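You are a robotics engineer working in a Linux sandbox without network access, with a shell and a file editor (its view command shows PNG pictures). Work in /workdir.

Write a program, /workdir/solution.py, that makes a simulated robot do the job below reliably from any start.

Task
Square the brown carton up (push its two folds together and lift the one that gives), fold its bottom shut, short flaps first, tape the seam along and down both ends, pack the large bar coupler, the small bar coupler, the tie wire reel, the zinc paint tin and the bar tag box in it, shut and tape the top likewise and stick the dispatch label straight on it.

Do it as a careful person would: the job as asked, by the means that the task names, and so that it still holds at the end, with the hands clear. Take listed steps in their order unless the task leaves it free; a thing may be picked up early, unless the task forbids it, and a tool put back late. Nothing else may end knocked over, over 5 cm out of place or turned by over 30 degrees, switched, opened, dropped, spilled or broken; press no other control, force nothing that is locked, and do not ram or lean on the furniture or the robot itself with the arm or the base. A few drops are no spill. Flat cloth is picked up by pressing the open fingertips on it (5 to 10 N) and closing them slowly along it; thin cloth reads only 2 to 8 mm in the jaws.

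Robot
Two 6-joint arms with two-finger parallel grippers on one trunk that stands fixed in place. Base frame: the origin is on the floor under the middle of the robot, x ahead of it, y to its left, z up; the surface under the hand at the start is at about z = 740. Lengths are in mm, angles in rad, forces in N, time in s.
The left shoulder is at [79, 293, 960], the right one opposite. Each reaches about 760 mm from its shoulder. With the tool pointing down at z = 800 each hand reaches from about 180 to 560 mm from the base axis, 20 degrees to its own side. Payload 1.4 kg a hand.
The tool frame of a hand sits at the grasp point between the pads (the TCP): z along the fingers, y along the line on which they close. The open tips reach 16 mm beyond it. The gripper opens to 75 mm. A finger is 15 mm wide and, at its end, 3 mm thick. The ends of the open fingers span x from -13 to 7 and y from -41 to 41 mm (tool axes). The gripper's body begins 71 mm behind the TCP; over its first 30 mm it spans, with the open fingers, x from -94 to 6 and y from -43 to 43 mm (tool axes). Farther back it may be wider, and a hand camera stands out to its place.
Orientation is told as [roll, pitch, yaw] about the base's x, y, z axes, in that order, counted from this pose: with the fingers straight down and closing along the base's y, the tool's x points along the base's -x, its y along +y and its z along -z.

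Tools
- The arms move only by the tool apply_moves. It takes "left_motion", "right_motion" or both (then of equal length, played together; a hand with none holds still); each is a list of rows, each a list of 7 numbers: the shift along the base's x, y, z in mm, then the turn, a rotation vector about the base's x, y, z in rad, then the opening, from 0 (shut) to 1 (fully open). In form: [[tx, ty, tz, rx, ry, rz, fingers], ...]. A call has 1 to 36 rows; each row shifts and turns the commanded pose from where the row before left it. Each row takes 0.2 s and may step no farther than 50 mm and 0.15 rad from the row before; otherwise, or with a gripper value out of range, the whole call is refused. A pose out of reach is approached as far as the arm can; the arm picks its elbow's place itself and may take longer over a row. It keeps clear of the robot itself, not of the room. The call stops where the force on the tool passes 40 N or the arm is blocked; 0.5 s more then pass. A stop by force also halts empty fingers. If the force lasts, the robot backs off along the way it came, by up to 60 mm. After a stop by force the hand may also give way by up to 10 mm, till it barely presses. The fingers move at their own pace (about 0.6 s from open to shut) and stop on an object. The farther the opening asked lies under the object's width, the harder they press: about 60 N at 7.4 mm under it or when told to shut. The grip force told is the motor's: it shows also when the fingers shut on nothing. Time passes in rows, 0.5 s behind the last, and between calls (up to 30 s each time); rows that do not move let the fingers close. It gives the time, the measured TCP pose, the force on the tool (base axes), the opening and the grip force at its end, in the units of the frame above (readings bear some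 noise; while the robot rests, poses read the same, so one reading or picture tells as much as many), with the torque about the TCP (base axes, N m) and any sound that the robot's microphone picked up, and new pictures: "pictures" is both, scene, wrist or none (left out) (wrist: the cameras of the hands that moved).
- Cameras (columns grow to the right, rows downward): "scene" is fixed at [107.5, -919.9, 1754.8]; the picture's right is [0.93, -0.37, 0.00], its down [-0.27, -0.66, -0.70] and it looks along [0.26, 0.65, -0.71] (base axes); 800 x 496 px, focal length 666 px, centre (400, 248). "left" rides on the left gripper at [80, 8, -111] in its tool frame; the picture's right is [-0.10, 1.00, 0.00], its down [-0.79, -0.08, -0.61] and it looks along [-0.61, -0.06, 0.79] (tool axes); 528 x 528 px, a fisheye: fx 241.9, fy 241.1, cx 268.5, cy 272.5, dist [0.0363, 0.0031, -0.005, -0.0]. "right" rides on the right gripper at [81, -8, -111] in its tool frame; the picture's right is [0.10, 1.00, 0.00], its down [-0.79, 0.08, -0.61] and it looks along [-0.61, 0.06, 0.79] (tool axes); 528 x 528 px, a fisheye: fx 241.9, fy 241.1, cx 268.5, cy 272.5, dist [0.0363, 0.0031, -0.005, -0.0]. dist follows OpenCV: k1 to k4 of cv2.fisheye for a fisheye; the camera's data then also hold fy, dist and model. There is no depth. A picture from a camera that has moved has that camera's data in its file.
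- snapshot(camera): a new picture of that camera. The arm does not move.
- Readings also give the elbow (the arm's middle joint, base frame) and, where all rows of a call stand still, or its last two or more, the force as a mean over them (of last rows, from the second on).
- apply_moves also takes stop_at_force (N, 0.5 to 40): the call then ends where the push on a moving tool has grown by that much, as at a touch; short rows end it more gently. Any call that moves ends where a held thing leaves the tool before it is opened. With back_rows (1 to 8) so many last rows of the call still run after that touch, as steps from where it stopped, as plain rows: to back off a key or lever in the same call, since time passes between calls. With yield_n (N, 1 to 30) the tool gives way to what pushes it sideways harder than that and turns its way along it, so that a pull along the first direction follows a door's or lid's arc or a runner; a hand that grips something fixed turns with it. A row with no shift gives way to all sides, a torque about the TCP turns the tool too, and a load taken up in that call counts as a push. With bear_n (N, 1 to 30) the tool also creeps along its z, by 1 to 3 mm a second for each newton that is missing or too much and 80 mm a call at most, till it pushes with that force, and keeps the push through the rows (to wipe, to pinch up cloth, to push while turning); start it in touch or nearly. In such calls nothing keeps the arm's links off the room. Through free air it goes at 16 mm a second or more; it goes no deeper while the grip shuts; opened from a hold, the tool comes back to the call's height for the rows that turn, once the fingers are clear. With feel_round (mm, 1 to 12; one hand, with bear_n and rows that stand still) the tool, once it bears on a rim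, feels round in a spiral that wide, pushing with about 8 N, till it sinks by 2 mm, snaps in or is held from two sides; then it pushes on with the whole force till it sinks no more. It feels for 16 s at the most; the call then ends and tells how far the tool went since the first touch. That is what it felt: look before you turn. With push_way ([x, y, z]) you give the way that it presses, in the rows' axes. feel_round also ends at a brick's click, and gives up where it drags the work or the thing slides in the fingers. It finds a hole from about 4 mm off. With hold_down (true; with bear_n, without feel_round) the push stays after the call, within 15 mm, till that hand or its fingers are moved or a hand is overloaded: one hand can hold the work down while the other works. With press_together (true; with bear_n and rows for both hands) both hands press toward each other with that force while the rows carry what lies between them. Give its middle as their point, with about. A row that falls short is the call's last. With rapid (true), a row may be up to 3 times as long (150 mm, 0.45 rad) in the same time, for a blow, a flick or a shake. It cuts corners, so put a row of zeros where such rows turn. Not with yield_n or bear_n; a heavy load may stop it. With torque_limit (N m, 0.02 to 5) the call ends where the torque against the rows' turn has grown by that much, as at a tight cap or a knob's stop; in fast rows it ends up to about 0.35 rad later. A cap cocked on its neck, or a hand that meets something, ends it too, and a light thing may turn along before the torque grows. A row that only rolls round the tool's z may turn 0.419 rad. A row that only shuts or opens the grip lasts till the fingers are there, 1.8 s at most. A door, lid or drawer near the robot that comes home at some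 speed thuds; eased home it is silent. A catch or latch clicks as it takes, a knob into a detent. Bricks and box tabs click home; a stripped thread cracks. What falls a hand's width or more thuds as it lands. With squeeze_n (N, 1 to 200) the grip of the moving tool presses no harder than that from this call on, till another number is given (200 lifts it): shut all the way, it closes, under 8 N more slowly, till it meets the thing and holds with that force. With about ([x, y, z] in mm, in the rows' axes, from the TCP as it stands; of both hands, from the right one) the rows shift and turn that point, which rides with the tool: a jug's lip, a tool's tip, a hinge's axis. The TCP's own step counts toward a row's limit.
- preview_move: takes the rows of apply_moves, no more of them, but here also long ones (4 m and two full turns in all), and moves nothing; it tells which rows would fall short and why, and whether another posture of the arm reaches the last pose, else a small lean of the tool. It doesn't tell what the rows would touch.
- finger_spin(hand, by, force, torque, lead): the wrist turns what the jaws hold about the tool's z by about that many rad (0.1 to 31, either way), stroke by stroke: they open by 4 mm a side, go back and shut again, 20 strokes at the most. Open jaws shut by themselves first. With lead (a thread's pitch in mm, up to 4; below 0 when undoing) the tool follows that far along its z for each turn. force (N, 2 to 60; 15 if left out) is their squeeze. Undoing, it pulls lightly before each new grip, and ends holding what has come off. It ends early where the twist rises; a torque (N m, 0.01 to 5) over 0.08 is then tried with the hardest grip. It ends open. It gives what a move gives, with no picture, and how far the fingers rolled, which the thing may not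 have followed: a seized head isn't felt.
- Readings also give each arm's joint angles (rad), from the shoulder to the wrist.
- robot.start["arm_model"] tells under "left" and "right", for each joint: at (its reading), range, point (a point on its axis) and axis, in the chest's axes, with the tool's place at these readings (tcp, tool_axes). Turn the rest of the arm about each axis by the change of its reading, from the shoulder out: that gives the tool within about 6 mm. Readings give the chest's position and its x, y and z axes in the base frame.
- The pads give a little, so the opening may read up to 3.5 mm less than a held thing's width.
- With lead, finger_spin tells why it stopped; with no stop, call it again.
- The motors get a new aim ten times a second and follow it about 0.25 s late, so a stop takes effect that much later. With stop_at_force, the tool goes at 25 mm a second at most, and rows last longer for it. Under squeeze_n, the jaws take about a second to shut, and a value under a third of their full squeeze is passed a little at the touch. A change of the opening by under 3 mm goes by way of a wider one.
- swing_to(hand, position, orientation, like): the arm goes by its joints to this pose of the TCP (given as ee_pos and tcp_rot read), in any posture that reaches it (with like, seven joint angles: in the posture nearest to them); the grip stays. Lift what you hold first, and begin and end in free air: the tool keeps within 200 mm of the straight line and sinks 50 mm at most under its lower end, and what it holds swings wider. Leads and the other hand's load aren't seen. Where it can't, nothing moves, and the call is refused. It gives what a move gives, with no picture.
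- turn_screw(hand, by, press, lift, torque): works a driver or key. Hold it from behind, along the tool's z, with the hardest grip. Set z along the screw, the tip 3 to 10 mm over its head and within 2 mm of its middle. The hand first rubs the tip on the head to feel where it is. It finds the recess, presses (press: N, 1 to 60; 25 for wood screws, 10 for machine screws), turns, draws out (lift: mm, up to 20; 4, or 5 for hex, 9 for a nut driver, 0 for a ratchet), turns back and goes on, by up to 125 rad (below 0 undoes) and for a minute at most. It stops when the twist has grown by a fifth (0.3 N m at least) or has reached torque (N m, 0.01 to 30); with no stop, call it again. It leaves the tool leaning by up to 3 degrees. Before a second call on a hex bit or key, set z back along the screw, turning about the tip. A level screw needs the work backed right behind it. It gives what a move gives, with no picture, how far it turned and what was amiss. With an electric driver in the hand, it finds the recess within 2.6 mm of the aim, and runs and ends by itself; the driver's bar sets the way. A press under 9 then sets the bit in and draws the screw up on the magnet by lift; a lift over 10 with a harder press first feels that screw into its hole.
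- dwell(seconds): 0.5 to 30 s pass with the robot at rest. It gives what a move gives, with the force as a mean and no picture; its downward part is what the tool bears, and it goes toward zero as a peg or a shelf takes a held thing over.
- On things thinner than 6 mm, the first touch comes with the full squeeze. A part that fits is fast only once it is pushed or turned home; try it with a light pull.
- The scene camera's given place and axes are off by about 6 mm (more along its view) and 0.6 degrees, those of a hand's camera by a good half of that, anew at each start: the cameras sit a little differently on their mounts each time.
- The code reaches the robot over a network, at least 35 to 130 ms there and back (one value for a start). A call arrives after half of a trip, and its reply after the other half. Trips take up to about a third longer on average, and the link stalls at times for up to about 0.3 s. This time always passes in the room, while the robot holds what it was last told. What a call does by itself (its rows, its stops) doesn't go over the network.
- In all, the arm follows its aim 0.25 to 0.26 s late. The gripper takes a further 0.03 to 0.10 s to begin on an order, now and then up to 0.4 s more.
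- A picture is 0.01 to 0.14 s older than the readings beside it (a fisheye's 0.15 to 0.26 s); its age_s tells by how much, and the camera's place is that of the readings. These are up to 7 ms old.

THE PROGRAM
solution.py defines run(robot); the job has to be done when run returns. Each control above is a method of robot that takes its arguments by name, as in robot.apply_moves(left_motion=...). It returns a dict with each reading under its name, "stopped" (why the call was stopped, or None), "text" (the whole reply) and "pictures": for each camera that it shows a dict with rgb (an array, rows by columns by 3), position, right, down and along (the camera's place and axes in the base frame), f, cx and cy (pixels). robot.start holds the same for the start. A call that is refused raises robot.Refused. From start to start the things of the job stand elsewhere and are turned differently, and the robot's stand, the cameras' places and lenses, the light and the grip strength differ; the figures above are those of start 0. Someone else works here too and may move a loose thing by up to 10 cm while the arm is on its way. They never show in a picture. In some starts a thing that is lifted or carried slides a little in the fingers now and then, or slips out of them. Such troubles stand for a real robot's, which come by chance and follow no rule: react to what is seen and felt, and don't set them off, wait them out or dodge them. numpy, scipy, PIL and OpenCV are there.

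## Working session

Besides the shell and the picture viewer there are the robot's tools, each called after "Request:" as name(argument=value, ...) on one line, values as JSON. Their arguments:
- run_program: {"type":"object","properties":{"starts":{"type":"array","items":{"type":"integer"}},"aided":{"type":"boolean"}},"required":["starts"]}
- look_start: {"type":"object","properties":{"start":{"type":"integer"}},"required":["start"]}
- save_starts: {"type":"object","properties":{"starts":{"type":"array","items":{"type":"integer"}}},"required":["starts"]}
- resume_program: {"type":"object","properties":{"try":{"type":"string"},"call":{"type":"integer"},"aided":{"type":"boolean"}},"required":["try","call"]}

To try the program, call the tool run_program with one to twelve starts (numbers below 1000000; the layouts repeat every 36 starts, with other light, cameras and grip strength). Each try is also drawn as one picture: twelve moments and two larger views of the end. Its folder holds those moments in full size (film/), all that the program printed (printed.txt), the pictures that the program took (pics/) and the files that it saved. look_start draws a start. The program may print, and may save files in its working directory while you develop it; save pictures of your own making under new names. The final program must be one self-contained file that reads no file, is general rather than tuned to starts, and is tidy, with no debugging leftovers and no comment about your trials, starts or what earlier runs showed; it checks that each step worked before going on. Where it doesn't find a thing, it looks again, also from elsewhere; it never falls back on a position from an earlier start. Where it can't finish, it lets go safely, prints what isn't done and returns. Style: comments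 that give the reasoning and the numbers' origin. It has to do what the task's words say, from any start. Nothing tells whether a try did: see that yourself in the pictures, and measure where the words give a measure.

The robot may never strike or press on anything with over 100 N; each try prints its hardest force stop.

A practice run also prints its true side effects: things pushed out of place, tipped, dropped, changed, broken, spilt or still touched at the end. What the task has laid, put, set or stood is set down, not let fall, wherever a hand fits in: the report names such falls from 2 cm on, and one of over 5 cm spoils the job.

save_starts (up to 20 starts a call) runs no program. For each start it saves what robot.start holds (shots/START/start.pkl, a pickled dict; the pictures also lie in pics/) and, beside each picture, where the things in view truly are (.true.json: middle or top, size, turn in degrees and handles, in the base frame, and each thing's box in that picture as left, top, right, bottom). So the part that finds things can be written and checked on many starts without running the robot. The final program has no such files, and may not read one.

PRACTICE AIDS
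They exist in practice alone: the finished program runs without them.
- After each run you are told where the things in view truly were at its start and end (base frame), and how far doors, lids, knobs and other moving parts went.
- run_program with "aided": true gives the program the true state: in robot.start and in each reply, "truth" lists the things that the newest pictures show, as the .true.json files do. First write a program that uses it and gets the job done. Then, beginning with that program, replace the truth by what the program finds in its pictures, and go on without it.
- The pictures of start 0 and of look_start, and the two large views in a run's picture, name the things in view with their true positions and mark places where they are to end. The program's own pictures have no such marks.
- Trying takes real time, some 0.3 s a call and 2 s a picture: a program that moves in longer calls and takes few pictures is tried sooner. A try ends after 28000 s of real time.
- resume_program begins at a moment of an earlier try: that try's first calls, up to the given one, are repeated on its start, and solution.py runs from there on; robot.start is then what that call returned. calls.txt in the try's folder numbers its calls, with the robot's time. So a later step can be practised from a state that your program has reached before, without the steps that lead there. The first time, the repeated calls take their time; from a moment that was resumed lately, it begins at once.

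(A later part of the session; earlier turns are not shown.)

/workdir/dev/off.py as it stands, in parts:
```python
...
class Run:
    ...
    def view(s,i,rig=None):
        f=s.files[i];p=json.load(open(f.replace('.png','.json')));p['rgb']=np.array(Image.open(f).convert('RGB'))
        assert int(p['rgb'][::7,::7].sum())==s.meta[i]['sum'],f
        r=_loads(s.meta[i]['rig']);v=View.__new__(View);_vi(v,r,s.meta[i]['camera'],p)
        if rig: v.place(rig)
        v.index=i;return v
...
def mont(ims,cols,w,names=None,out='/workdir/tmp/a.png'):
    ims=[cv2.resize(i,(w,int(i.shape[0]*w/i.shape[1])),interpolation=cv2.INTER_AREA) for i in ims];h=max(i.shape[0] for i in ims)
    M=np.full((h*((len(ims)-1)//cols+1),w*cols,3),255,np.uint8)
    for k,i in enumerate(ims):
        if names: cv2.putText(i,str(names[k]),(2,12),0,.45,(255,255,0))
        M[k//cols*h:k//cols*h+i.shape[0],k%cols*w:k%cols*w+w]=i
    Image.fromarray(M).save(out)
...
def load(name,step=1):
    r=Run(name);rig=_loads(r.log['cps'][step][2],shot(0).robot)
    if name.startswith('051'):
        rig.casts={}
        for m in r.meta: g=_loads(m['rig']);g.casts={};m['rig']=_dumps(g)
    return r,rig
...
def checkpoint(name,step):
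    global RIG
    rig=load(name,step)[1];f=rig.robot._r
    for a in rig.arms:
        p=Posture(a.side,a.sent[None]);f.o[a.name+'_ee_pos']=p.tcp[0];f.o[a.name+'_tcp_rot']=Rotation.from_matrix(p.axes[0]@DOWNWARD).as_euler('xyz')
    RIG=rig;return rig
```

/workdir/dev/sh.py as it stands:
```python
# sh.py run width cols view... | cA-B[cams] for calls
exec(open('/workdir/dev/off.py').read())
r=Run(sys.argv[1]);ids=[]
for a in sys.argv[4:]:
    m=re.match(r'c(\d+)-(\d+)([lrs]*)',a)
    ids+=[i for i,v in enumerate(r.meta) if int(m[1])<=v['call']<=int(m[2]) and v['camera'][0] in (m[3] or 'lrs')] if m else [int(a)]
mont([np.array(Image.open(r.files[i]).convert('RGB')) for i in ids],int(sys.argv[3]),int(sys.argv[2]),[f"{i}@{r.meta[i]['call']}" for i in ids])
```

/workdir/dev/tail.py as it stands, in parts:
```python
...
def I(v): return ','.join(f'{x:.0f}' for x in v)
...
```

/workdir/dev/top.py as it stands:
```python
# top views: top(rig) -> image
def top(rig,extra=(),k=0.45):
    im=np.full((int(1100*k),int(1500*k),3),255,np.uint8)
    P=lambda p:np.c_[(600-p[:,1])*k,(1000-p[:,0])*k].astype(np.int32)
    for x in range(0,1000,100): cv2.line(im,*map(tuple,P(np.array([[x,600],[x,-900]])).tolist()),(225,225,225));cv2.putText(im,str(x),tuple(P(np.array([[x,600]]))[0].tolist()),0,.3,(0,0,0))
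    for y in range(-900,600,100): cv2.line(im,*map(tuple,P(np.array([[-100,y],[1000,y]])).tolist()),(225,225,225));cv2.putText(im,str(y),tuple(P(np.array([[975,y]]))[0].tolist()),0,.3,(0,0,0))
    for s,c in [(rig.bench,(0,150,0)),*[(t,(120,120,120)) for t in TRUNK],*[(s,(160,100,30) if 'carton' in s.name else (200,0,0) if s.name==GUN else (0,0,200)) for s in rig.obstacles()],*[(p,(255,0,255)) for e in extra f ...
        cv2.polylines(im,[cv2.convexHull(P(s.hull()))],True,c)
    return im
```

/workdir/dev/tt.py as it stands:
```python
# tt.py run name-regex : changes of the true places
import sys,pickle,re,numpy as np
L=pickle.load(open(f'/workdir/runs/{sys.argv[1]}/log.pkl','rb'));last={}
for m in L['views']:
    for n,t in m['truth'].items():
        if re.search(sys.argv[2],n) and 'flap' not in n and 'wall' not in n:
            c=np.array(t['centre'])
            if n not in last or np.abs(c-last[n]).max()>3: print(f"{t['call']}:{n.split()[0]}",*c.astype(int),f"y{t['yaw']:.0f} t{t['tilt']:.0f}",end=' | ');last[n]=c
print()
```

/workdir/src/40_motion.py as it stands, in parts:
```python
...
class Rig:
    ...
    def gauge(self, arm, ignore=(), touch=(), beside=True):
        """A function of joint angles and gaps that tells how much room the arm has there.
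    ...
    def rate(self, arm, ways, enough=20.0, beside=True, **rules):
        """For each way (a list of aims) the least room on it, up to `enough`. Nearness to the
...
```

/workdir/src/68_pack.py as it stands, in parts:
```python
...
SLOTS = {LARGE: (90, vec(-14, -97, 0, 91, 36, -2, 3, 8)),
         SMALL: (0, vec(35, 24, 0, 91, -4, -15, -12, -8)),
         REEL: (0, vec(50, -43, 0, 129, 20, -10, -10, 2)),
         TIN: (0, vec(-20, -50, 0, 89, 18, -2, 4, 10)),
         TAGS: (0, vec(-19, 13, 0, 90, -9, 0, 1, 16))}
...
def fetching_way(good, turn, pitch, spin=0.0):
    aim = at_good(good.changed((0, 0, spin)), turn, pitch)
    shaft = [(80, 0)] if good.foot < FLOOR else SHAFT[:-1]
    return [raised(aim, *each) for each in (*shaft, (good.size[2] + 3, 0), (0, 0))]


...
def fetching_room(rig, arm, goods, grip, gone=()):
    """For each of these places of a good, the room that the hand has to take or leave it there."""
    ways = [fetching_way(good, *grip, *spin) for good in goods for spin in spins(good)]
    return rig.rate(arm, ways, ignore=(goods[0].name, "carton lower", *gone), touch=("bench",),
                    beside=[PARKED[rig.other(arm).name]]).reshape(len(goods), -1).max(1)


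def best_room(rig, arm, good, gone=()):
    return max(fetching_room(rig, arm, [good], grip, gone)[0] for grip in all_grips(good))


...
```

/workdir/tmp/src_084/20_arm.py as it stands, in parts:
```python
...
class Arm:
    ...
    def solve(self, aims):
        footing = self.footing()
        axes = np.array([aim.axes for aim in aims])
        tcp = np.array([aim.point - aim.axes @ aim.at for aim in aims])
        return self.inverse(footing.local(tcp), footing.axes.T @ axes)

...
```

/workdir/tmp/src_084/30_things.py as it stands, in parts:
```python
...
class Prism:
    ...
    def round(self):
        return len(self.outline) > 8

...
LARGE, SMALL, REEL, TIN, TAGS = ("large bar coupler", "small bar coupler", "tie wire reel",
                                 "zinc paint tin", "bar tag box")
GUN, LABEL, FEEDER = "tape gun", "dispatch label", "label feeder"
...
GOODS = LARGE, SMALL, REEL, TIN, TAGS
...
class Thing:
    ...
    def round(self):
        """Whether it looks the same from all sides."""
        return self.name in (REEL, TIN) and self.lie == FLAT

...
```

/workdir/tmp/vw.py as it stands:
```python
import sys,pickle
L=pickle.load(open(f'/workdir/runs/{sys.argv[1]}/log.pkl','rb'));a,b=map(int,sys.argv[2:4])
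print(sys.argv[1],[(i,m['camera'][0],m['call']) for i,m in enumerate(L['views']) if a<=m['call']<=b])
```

```bash
cd /workdir; sed -n 95,368p src/66_tape.py
```

```text
    middle = gun.frame.world(LIES[gun.lie] @ vec(140, 26, 0))
    place = middle + rz(angle) @ (gun.frame.origin - middle)
    return replace(gun, x=place[0], y=place[1], yaw=gun.yaw + angle)


def gun_grip(gun):
    """When the gun lies on its back, its side plate covers the handle from 45 mm on."""
    return GUN_IN_HAND.child((23 * (gun.lie != FLAT), 0, 0))


def at_gun(gun, held, gap=48.0):
    return Aim(gun.frame(*GUN_CENTRE), gun.frame.axes @ held.axes.T, gap, at=held.world(GUN_CENTRE))


def gun_way(gun, skew):
    """The wrist cannot roll far enough to face the handle squarely. So the open fingers come
    down astride it at a `skew`, and swing it round by that much."""
    grip, spot = at_gun(swung(gun, skew), gun_grip(gun)), gun_grip(gun).local(ZERO)
    astride = grip.shifted(gun.frame(*spot) - swung(gun, skew).frame(*spot)).but(gap=FULL_GAP)
    return [astride.shifted(70 * UP), astride.shifted(35 * UP), astride, grip, grip.shifted(45 * UP)]


SKEWS = [(skew,) for skew in range(-40, 61, 2)]
AT_GUN = {"ignore": (GUN,), "touch": ("bench",)}


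def locate_gun(rig, views):
    """The gun belongs where it was first seen from close by, or where someone else has put it."""
    known, gun = rig.things[GUN], locate(rig, GUN, views)
    if rig.gun_home is None or (at_home(rig, known) and apart(known, gun) > 35 and not rig.attempt):
        rig.gun_home = gun


def at_home(rig, gun):
    """Three quarters of what the task allows."""
    return (gun.lie == FLAT and apart(gun, rig.gun_home) < 38
            and abs(wrap(gun.yaw - rig.gun_home.yaw)) < 22)


def handy(rig, gun):
    """Whether the right hand can take the gun there in the grip for taping."""
    return rig.rate(rig.right, [gun_way(gun, *skew) for skew in SKEWS], beside=False, **AT_GUN).max() > 7


def handy_places(rig, gun):
    """Places to the right of the carton where the gun can be taken without a skew."""
    places = [replace(gun, x=x, y=y, yaw=yaw) for x in range(180, 520, 30)
              for y in range(-720, -300, 30) for yaw in (-120, -90, 45, 60, 75, 90)]
    points = np.array([np.vstack([prism.hull()[::5] for prism in place.prisms()]) for place in places])
    room = np.min([shape.distance(points).min(1) for shape in rig.obstacles((GUN,))], 0)
    places = [place for place in itertools.compress(places, room > 25)
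              if rig.bench.distance(place.frame.world(vec((-40, 0, 0), (200, 0, 0)))).max() < -15]
    if not places:
        raise Setback("there is no place to lay the gun")
    room = rig.rate(rig.right, [gun_way(place, 0) for place in places], beside=False, **AT_GUN)
    merits = room - [apart(gun, place) / 40 + abs(wrap(gun.yaw - place.yaw)) / 30 for place in places]
    return [places[i] for i in np.argsort(-merits)[:40]]


def slanted(gun, spin, pitch):
    """A grip on the handle that does for carrying only. Spun round, the fingers have their broad
    side toward the roll, and must keep further from it."""
    axes = rz(spin) @ ry(pitch) @ rx(180)
    behind = gun_grip(gun).origin[0] + spin / 12 + abs(pitch) / 5
    return Frame(behind * axes[0] - vec(0, 0, 5), axes.T)


def move_gun(rig, places):
    """Take the gun by its handle at whatever slant the hand can, and lay it at one of the places."""
    right = rig.right

    def way(held, *places):
        return [at_gun(place, held).shifted(z * UP) for place in places for z in (60, 35, 0)]

    def room(gun):
        return rig.rate(right, [way(slanted(gun, *grip), gun) for grip in grips], beside=False,
                        **AT_GUN).max() - 3

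    if not right.load:
        gun, body = rig.things[GUN], HAND_BODY * vec(1, right.side, 1, 1)
        grips = [grip for grip in itertools.product((0, 180), range(-50, 51, 10))
                 if all((prism.distance(body[:, :3]) > body[:, 3] + 8).all()
                        for prism in gun.prisms(slanted(gun, *grip)))]
        free_up(rig, right, GUN, room)
        grip, _ = line_up(rig, partial(locate_gun, rig),
                          lambda _, grip, place: way(slanted(gun, *grip), rig.things[GUN], place),
                          list(itertools.product(grips, places)), [right],
                          lambda grip, place: (abs(grip[1]) + places.index(place)) / 8, **AT_GUN)[right]
        print("  move gun", grip, len(grips))  # DEV
        aims = way(slanted(gun, *grip), rig.things[GUN])
        take(rig, right, GUN, SIZES[GUN][1], slanted(gun, *grip), aims[1:], aims[1])
    place, = rig.best(right, partial(way, right.load.frame), zip(places),
                      lambda place: places.index(place) / 8, least=-10, **AT_GUN)
    aims = way(right.load.frame, place)
    rig.travel({right: aims[1].but(gap=0)}, pace=0.5)
    put(rig, right, place, aims[1:], aims[:1])


def topple_gun(rig):
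    """If the gun has landed upright, the hand could not lay it down. So it is pushed over by the
    top of its roll, toward its side plate; it goes after some 40 mm."""
    for _ in range(2):
        gun = rig.things[GUN]
        if gun.lie in (ON_ROLL, ON_ROLLER):
            shove(rig, rig.right, GUN, {tuple(-60 * gun.prisms()[1].frame.axes[:2, 2]): 0})


def fetch_gun(rig):
    """Get the gun into the grip for taping, however it lies or is held."""
    right = rig.right

    def way(_, skew):
        return gun_way(rig.things[GUN], skew)

    if right.load and norm(turn_between(right.load.frame.axes, GUN_IN_HAND.axes)) > 0.17:
        move_gun(rig, handy_places(rig, right.load.thing))
    if not right.load:
        topple_gun(rig)
        if not handy(rig, rig.things[GUN]):
            move_gun(rig, handy_places(rig, rig.things[GUN]))
        skew, = line_up(rig, partial(locate_gun, rig), way, SKEWS, [right], lambda skew: 2 * abs(skew),
                        least=4, **AT_GUN)[right]
        print("  gun", skew)  # DEV
        aims = way(right, skew)
        take(rig, right, GUN, SIZES[GUN][1], gun_grip(rig.things[GUN]), aims[1:-1], aims[-1])
    if right.load.thing.lie == ON_BACK:
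        turn_gun_over(rig)


def turn_gun_over(rig):
    """The gun has been picked up from its back. The left hand takes the end of the handle, and
    rolls it over while the right hand lets go. At this place the gun hangs as steeply as both
    wrists allow, so that its weight does not twist it out of the fingers."""
    left, right = rig.arms
    gun, place = replace(right.load.thing, lie=FLAT), vec(305, 120, 972)
    grip = Aim(place, pointing(40, 0, -32), at=GUN_IN_HAND(50, 0, 0))
    ends = [Aim(place, pointing(-50, 58, roll), at=vec(-3, 0, 94)) for roll in (-90, 0, 90)]
    first = grip.but(at=right.load.frame(50, 0, 0))
    park(rig, left)
    rig.travel({right: first}, pace=0.6)
    rig.travel({left: ends[0].back(50).but(gap=50)})
    rig.settle(left, right)
    rig.move({left: [ends[0].but(gap=50)]}, 45)
    peek("right", "left")  # DEV
    hand_on(rig, right, gun, Frame(vec(-3, 0, 44), ry(-90)))
    rig.move({left: ends[:1], right: [first.back(60).but(gap=50)]}, 45)
    rig.move({left: ends[1:], right: [grip.back(60).but(gap=50)]})
    rig.settle(left, right)
    peek("right", "left")  # DEV
    rig.move({right: [grip.but(gap=50)]}, 45)
    hand_on(rig, left, gun, GUN_IN_HAND)
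    rig.move({right: [grip], left: [ends[-1].back(50).but(gap=50)]}, 45)


def hand_on(rig, giver, gun, held):
    taker = rig.other(giver)
    rig.grasp(taker, gun, SIZES[GUN][1], held)
    giver.load = None
    rig.move({giver: [giver.aim], taker: [taker.aim]})  # the weight passes over
    rig.grip(giver, 50)


def check_gun(rig):
    """See by its roll of tape how the gun lies in the hand: it may slide or tilt on the pads."""
    right, load = rig.right, rig.right.load

    def slid(x):
        return Frame(vec(x[0], 0, x[1]), ry(x[2])).child(load.frame.origin, load.frame.axes)
    result = fit(look(rig, "right"),
                 lambda x: load.thing.prisms(right.tool.child(slid(x).origin, slid(x).axes))[1:2],
                 (12, 4, 3), 22, spacing=6)
    print("  in hand", result.x, result.support)  # DEV
    if result.support < 0.5:
        return_gun(rig)
        raise Setback("the gun has turned in the fingers")
    right.load = replace(load, frame=slid(result.x))


def lay_gun(rig, place):
    """Lay the gun down from the grip for taping, and with the open fingers swing it into place."""
    right = rig.right
    skew, = rig.best(right, partial(gun_way, place), SKEWS, lambda skew: 2 * abs(skew), **AT_GUN)
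    above, _, astride, grip, lifted = gun_way(place, skew)
    laid = at_gun(swung(place, skew), right.load.frame)
    # The handle has play between the fingers, and the arm gives as it pushes.
    play = (np.clip(skew, -10, 10) + skew / 2) * place.frame.axes[:, 1]
    rig.travel({right: lifted.but(gap=0)}, pace=0.6)
    put(rig, right, place, [lifted, laid], [grip, astride.shifted(play).but(gap=grip.gap), astride, above])


def return_gun(rig):
    right, home = rig.right, rig.gun_home
    gun = rig.things.get(GUN)
    if right.load or (not at_home(rig, gun) and (gun.lie != FLAT or handy(rig, home))):
        fetch_gun(rig)
        lay_gun(rig, home if handy(rig, home) else handy_places(rig, home)[0])
    if not at_home(rig, rig.things[GUN]):
        move_gun(rig, [home])
    gun = locate(rig, GUN, look(rig, "right", "scene"))
    print("  gun back", I([apart(gun, home), gun.yaw - home.yaw]))  # DEV
    if not at_home(rig, gun):
        raise Setback("the gun is not back in its place")


def roll(rig, aims):
    """Lead the roller through the aims while the left hand holds the carton."""
    left, right = rig.arms
    rig.move({right: aims, left: [resisting(left.aim, aim) for aim in aims]}, 30)
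    if not aims[-1].force.any():
        rig.settle(right)
    if norm(right.lag) > 15:
        raise Setback("the roller has left its way")
    print("  roller", I(rig.carton.frame.local(right.tool(*right.aim.at))))  # DEV


def check_tape(rig):
    """Look for tape, which is twice as warm in colour as card, on the seam and both ends."""
    frame, views = rig.carton.frame, look(rig, "scene")
    for where, normal, spots in (
            ("right end", -frame.axes[:, 1], [(0, -LENGTH / 2 - CARD, z) for z in (22, 32, 42)]),
            ("left end", frame.axes[:, 1], [(0, LENGTH / 2 + CARD, z) for z in (22, 32, 42)]),
            ("seam", UP, [(x, y, LONG_RIM + 2) for x in (-8, 8) for y in range(-112, 113, 14)])):
        spots = frame.world(np.array(spots))
        for _ in range(4):
            good = [view for view in views if view.sees(spots).all()
                    and (unit(view.frame.origin - spots) @ normal).min() > 0.3]
            if any((view.colours(view.project(spots)[None])[..., 0] > 0.76).all() for view in good):
                break
            views = look_afresh(rig, spots.mean(0), normal)
        else:
            raise Setback(f"there is no tape on the {where}")


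def run_gun(rig):
    """Hold the long flaps shut and run the gun over the seam and both ends."""
    left, right = rig.arms
    crease_long_flaps(rig)
    if not right.load:
        put_right(rig, folding=False)
    fetch_gun(rig)
    rig.travel({right: taping_way(rig.carton, right.load.frame)[0][0]}, pace=0.6)
    chosen = line_up(rig, partial(locate_carton, rig),
                     lambda _, *choice: shutting_way(rig.carton, *choice), FLATTENING_CHOICES, [left],
                     flattening_cost, ignore=("carton",))[left]
    print("  shut", chosen)  # DEV
    check_gun(rig)
    rig.move({left: shutting_way(rig.carton, *chosen)[:1]})
    rig.settle(left, within=2.5)
    rig.maybe = rig.carton, replace(rig.carton, upper=SHUT)
    rig.move({left: shutting_way(rig.carton, *chosen)}, 50)
    carton = rig.note(rig.maybe[1])
    *first, middle, corner, end, away = taping_way(carton, right.load.frame)
    steady = plan_steadying(rig, [*corner[::2], end[-1], *end[1:3]])
    for part in first:
        roll(rig, part)
    rig.move({left: [left.aim.eased(), left.aim.eased().shifted(60 * UP)]})
    rig.travel({left: PARKED["left"]})
    rig.move({right: middle}, 45)
    rig.travel({left: steady[0]}, berth=12)
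    rig.move({left: steady}, 50)
    for part in (corner, end):
        roll(rig, part)
    rig.move({left: steady[::-1]})
    rig.travel({left: PARKED["left"]}, berth=12)
    rig.move({right: away}, 60)


def tape(rig):
    if not rig.tape_laid:
        run_gun(rig)
        rig.tape_laid = True
    return_gun(rig)
    rig.tape_laid = False
    check_tape(rig)
```

```bash
cd /workdir; grep -v "match\|truth\|lag\|roller\|^   \*\*" runs/089_start28/out.txt | cut -c1-130 | awk '/== 2/,/== 6/{next} {print}' | head -50; cat > tmp/t9.py <<'E'
exec(open('/workdir/dev/off.py').read());exec(open('/workdir/dev/top.py').read())
r,rig=load('089_start28',7);print(rig.things)
ims=[top(rig),r.view(0).rgb.copy()]
r,rig=load('089_start29',2);print(rig.things)
ims+=[top(rig),r.view(0).rgb.copy()]
mont(ims,2,675)
E
python3 tmp/t9.py | sed -E 's/np.float64//g; s/\.[0-9]+//g; s/Thing\(name=//g' | cut -c1-900
```

```text
== 0 find the things call 0 t 0.0 pics 0 cpu 1 wall 0
  bench 0.39 684,-224,-0,4,-4
  search tape gun 0 740 0.53 479,-599 -> 0.83 477,-602,10 true 554,-571,769
  search label feeder 0 740 0.48 689,73 -> 0.90 688,72,180 true 681,70,777
  search bar tag box 0 740 0.72 541,244 -> 0.97 540,243,-35 true 532,242,755
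  search tie wire reel 0 740 0.41 691,-37 -> 0.97 693,-35,0 true 686,-37,755
  search zinc paint tin 0 740 0.49 652,242 -> 0.78 648,244,0 true 645,239,760
  search small bar coupler 0 740 0.69 361,223 -> 0.90 356,224,-57 true 352,221,753
  search large bar coupler 0 740 0.56 559,43 -> 0.70 556,48,8 true 549,44,756
== 1 square the carton up call 35 t 39.7 pics 25 cpu 15 wall 114
  search large bar coupler 0 740 0.59 570,47 -> 0.74 553,45,9 true 549,44,756
  shove large bar coupler -40,69 (-30, 55, -45) 20,20
  search large bar coupler 0 740 0.61 532,105 -> 0.76 525,102,3 true 519,101,756
  search large bar coupler 2 740 0.54 541,107 -> 0.56 545,98,16 true 519,101,756
  search large bar coupler 0 747 0.08 517,-9 -> 0.00 553,45,9 true 519,101,756
  search large bar coupler 2 747 0.04 358,-37 -> 0.00 553,45,9 true 519,101,756
  search large bar coupler 0 740 0.63 530,105 -> 0.79 525,102,3 true 519,101,756
  search large bar coupler 2 740 0.53 514,107 -> 0.50 513,106,-8 true 519,101,756
  search large bar coupler 0 747 0.00 419,-3 -> 0.00 525,102,3 true 519,101,756
  search large bar coupler 2 747 0.00 430,8 -> 0.00 525,102,3 true 519,101,756
  shift large bar coupler (0, -24) 400,80,90,38
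  search large bar coupler 0 740 0.60 541,104 -> 0.64 527,104,3 true 519,101,756
  search large bar coupler 0 740 0.67 532,101 -> 0.83 528,103,5 true 519,101,756
  grasp large bar coupler 36.7 of 37
  search large bar coupler 0 740 0.60 397,85 -> 0.83 395,83,89 true 391,80,756
  grasp large bar coupler 59.9 of 60
  stow large bar coupler 7 -14,-96,0,92,38,-3,7,7
  search large bar coupler 0 747 0.16 459,-231 -> 0.00 449,-232,10 true 443,-231,763
== 7 pack the small bar coupler call 248 t 483.3 pics 97 cpu 77 wall 822
pack the small bar coupler: the small bar coupler cannot be passed to the right hand
SETBACK 248 the small bar coupler cannot be passed to the right hand ['pack:2946', 'take_up:2930', 'pass_on:2916']
pack the small bar coupler: the small bar coupler cannot be passed to the right hand
SETBACK 257 the small bar coupler cannot be passed to the right hand ['pack:2946', 'take_up:2930', 'pass_on:2916']
pack the small bar coupler: the small bar coupler cannot be passed to the right hand
SETBACK 265 the small bar coupler cannot be passed to the right hand ['pack:2946', 'take_up:2930', 'pass_on:2916']
  search bar tag box 0 740 0.82 539,245 -> 0.95 540,243,-35 true 532,242,755
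  search tie wire reel 0 740 0.40 685,-41 -> 0.97 693,-36,0 true 686,-37,755
  search zinc paint tin 0 740 0.52 652,238 -> 0.85 653,239,0 true 645,239,760
  search small bar coupler 0 740 0.69 358,223 -> 0.90 359,222,-58 true 352,221,753
pack the small bar coupler: the small bar coupler cannot be passed to the right hand
SETBACK 277 the small bar coupler cannot be passed to the right hand ['pack:2946', 'take_up:2930', 'pass_on:2916']
pack the small bar coupler: the small bar coupler cannot be passed to the right hand
SETBACK 285 the small bar coupler cannot be passed to the right hand ['pack:2946', 'take_up:2930', 'pass_on:2916']
pack the small bar coupler: the small bar coupler cannot be passed to the right hand
SETBACK 293 the small bar coupler cannot be passed to the right hand ['pack:2946', 'take_up:2930', 'pass_on:2916']
  search bar tag box 0 740 0.84 542,245 -> 0.96 541,244,-36 true 532,242,755
  search tie wire reel 0 740 0.43 691,-35 -> 0.97 693,-35,0 true 686,-37,755
  search zinc paint tin 0 740 0.51 653,240 -> 0.88 655,240,0 true 645,239,760
  search small bar coupler 0 740 0.37 361,224 -> 0.93 361,225,-57 true 352,221,753
pack the small bar coupler: the small bar coupler cannot be passed to the right hand
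{'carton': Carton(x=(450), y=(-134), yaw=(7), lying=False, corner=(90), upper=(0, 0, 2, 0), lower=(90, 90, 90, 90)), 'label feeder': 'label feeder', x=(687), y=(72), yaw=(180), foot=740, lie=0), 'bar tag box': 'bar tag box', x=(540), y=(243), yaw=(-34), foot=740, lie=0), 'tie wire reel': 'tie wire reel', x=(693), y=(-35), yaw=(0), foot=740, lie=0), 'zinc paint tin': 'zinc paint tin', x=(648), y=(243), yaw=(0), foot=740, lie=0), 'small bar coupler': 'small bar coupler', x=(356), y=(224), yaw=(-57), foot=740, lie=0), 'tape gun': 'tape gun', x=(477), y=(-603), yaw=(10), foot=740, lie=0), 'large bar coupler': 'large bar coupler', x=(448), y=(-231), yaw=(9), foot=(747), lie=0)}
{'carton': Carton(x=(482), y=(-221), yaw=(0), lying=True, corner=(72), upper=(0, 0, 0, 0), lower=(0, 0, 0, 0)), 'tape gun': 'tape gun', x=(481), y=(-602), yaw=(10), foot=740, lie=0), 'label feeder': 'label feeder', x=(622), y=(12), yaw=(176), foot=740, lie=0), 'bar tag box': 'bar tag box', x=(548), y=(199), yaw=(-72), foot=740, lie=0), 'zinc paint tin': 'zinc paint tin', x=(422), y=(169), yaw=(0), foot=740, lie=0), 'small bar coupler': 'small bar coupler', x=(419), y=(273), yaw=(49), foot=740, lie=0), 'large bar coupler': 'large bar coupler', x=(474), y=(49), yaw=(-47), foot=740, lie=0), 'tie wire reel': 'tie wire reel', x=(520), y=(300), yaw=(0), foot=740, lie=0)}
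```

View /workdir/tmp/a.png

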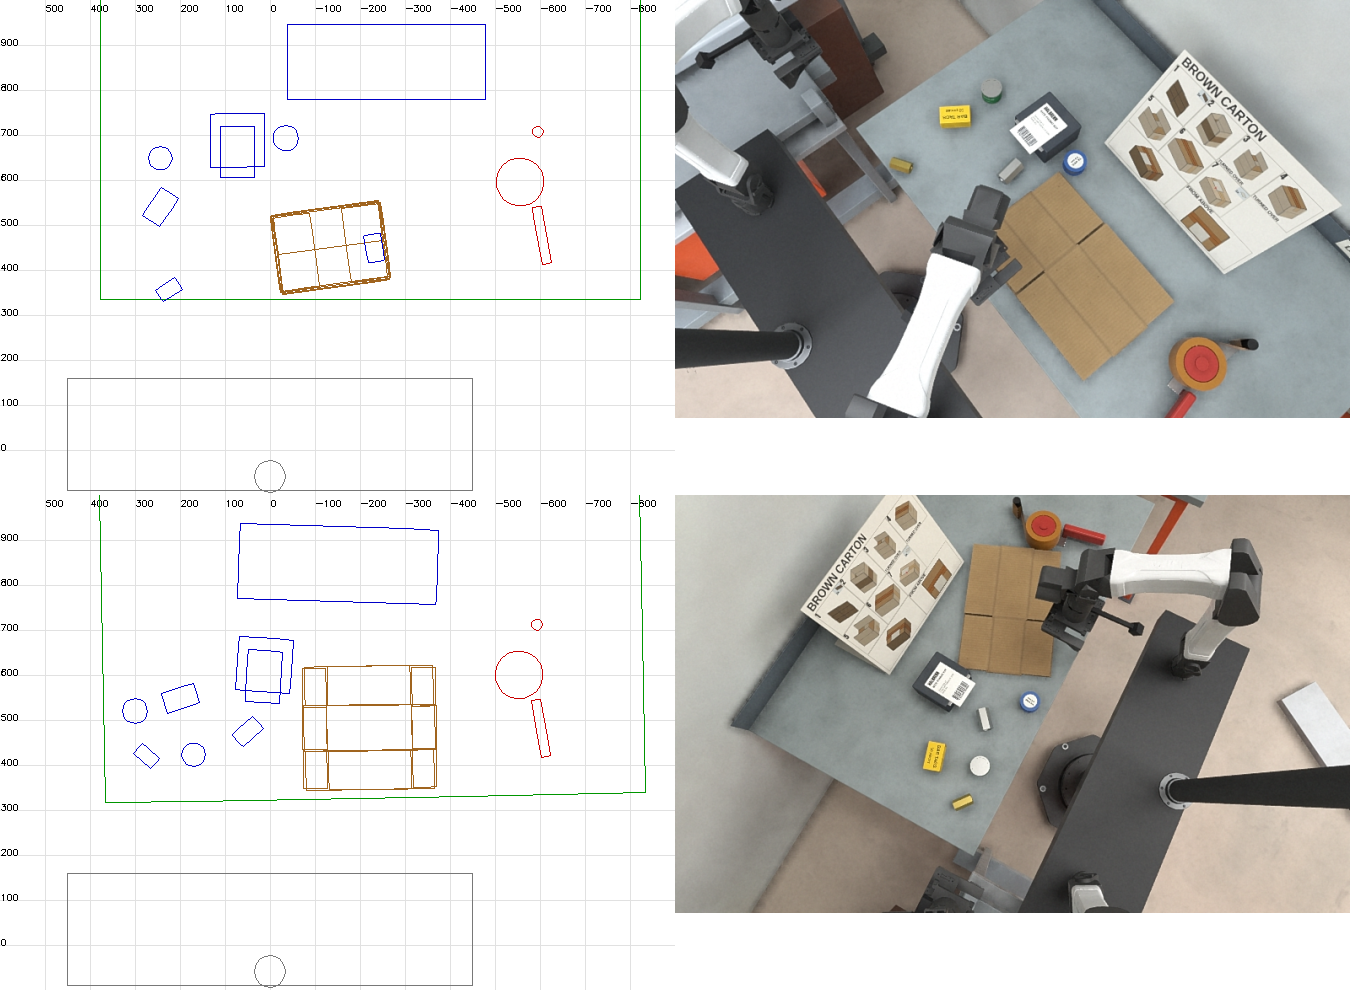

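```bash
cd /workdir; cat > tmp/t9.py <<'E'
exec(open('/workdir/dev/off.py').read())
rig=checkpoint('089_start28',1);g=rig.things[REEL];arm=rig.right;name=REEL
print(best_room(rig,rig.left,g,GOODS),best_room(rig,rig.right,g))
for p in (-60,-57,-54,-51,-48):
    ways=[fetching_way(g,0,p,s) for s in range(0,360,5)]
    r=rig.rate(arm,ways,ignore=(name,'carton lower'),touch=('bench',),beside=False);w=ways[r.argmax()]
    q,sp=arm.solve(w)
    print(p,I([r.max(),r[::3].max()]),5*r.argmax(),I(rig.rate(arm,[[a] for a in w],ignore=(name,'carton lower'),touch=('bench',),beside=False)),q[:,2].round(2), [I(rig.gauge(arm,ignore=(name,'carton lower',*x),touch=('bench',),beside=False)(q,75)) for x in ((),(FEEDER,),('carton',))])
rig=checkpoint('089_start28',7)
for name in (SMALL,TAGS):
  for x in (360,380,400,420):
    print(name,x,[I([fetching_room(rig,rig.right,[Thing(name,x,y,yaw) for yaw in range(0,180,15)],(0,SLOTS[name][1][4])).max()]) for y in (40,60,80,100)])
E
python3 tmp/t9.py; dev/v 089_start29 "== 1" 40 | grep -v "search\|lag" | cut -c1-150; python3 tmp/vw.py 089_start29 90 104
```

```text
-303.0055080937848 -1.1750874239665041
-60 7,7 45 8,8,7 [0.6 0.6 0.6] ['37,8,7', '80,39,7', '37,8,7']
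-57 6,-1 40 6,8,7 [0.5 0.6 0.6] ['31,8,7', '79,35,8', '31,8,7']
-54 -1,-1 30 4,7,-1 [0.4 0.6 0.6] ['24,7,-1', '79,32,-0', '24,7,-1']
-51 -225,-235 20 -225,-194,-193 [0.2 0.2 0.2] ['17,2,-7', '80,33,0', '17,2,-7']
-48 -305,-315 20 -305,-273,-271 [0.2 0.2 0.2] ['15,4,-5', '80,34,2', '15,4,-5']
small bar coupler 360 ['14', '20', '20', '16']
small bar coupler 380 ['11', '15', '16', '7']
small bar coupler 400 ['4', '7', '9', '-241']
small bar coupler 420 ['-4', '4', '-201', '-288']
bar tag box 360 ['12', '20', '20', '14']
bar tag box 380 ['2', '20', '15', '-143']
bar tag box 400 ['-1', '14', '3', '-281']
bar tag box 420 ['-7', '-0', '-273', '-387']
== 1 square the carton up call 35 t 37.1 pics 25 cpu 14 wall 93
slide (-80, 30, -20)
shift tie wire reel (0, 0) 520,300,0,1
grasp tie wire reel 54.8 of 56
match 0.93 0.96 321 571,-289,22,2,0,0
match 0.94 0.99 410 509,-264,-2,2,0,0
slide (-40, 0, 0)
match 0.94 0.96 378 509,-263,-2,2,0,0
match 0.95 0.95 381 481,-264,-3,2,0,0
match 0.95 0.91 388 481,-265,-2,2,0,0
match 0.95 0.93 330 483,-221,1,73,0,0
match 0.96 0.93 330 483,-221,1,73,0,0
== 2 stand it with its bottom up call 89 t 151.8 pics 44 cpu 37 wall 282
place 10 0,440,-137,6
match 0.95 0.92 463 481,-222,0,72,0,0
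carry dict_values([(70, 70, 25, -150), (80, 70, 5, -60)])
match 0.67 0.10 552 494,-187,-1,93,0,64
match 0.81 0.36 369 473,-176,9,86,0,0
match 0.64 0.19 439 455,-160,-17,92,-12,-2
match 0.93 0.90 268 469,-202,5,76,0,0
match 0.93 0.90 268 469,-202,5,76,0,0
SETBACK 103 the carton fell back [stand_up:2162]
truth 543,-169,5,0 bbf=0 fbf=0 lbf=1 rbf=1 btf=-0 ftf=1? ltf=6? rtf=-0
match 0.92 0.93 268 470,-201,5,75,0,0
match 0.90 0.93 268 470,-201,5,75,0,0
match 0.55 0.19 423 457,-168,-14,100,0,78
place 10 0,440,-137,6
match 0.95 0.74 437 469,-200,5,74,0,0
carry dict_values([(70, 70, 25, -150), (70, 70, 15, -90)])
match 0.60 0.13 507 444,-161,15,94,16,36
match 0.85 0.29 424 425,-172,20,87,0,0
match 0.65 0.21 415 414,-152,-29,88,2,18
match 0.95 0.88 310 432,-189,21,76,0,0
match 0.94 0.88 310 432,-189,21,76,0,0
SETBACK 127 the carton fell back [stand_up:2162]
truth 491,-136,22,0 bbf=1 fbf=1 lbf=1 rbf=1 btf=-1 ftf=0 ltf=7 rtf=-0
089_start29 [(44, 'l', 91), (45, 'r', 92), (46, 's', 93), (47, 'l', 98), (48, 'r', 99), (49, 's', 100), (50, 'l', 102), (51, 's', 103), (52, 'l', 104)]
```

```bash
cd /workdir; python3 dev/sh.py 089_start29 500 3 44 45 46 47 48 49; cat > tmp/t9.py <<'E'
exec(open('/workdir/dev/off.py').read())
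r=Run('089_start29')
for c,T in (r.log['truth'].items() if isinstance(r.log['truth'],dict) else r.log['truth']):
    if 90<c<101: print(c,{k:(v['centre'],v['yaw'],v['tilt']) for k,v in T.items() if k in('label feeder','dispatch label','brown carton')})
E
python3 dev/tt.py 089_start29 "feeder|dispatch|large|carton$" | cut -c1-600
```

```text
1:brown 529 -210 742 y-68 t0 | 1:large 466 48 756 y42 t0 | 1:dispatch 586 14 815 y-94 t0 | 1:label 612 12 777 y-94 t0 | 58:brown 501 -181 742 y-92 t0 | 68:brown 473 -181 742 y-93 t0 | 87:brown 473 -197 742 y-89 t0 | 98:brown 466 -197 766 y-77 t12 | 99:brown 463 -193 762 y-79 t9 | 100:brown 461 -182 750 y-82 t4 | 102:brown 457 -177 742 y-85 t0 | 122:brown 411 -168 742 y-68 t1 | 146:brown 388 -101 742 y-48 t0 | 170:brown 426 -153 760 y-38 t8 | 194:brown 417 -156 742 y-44 t0 | 
```

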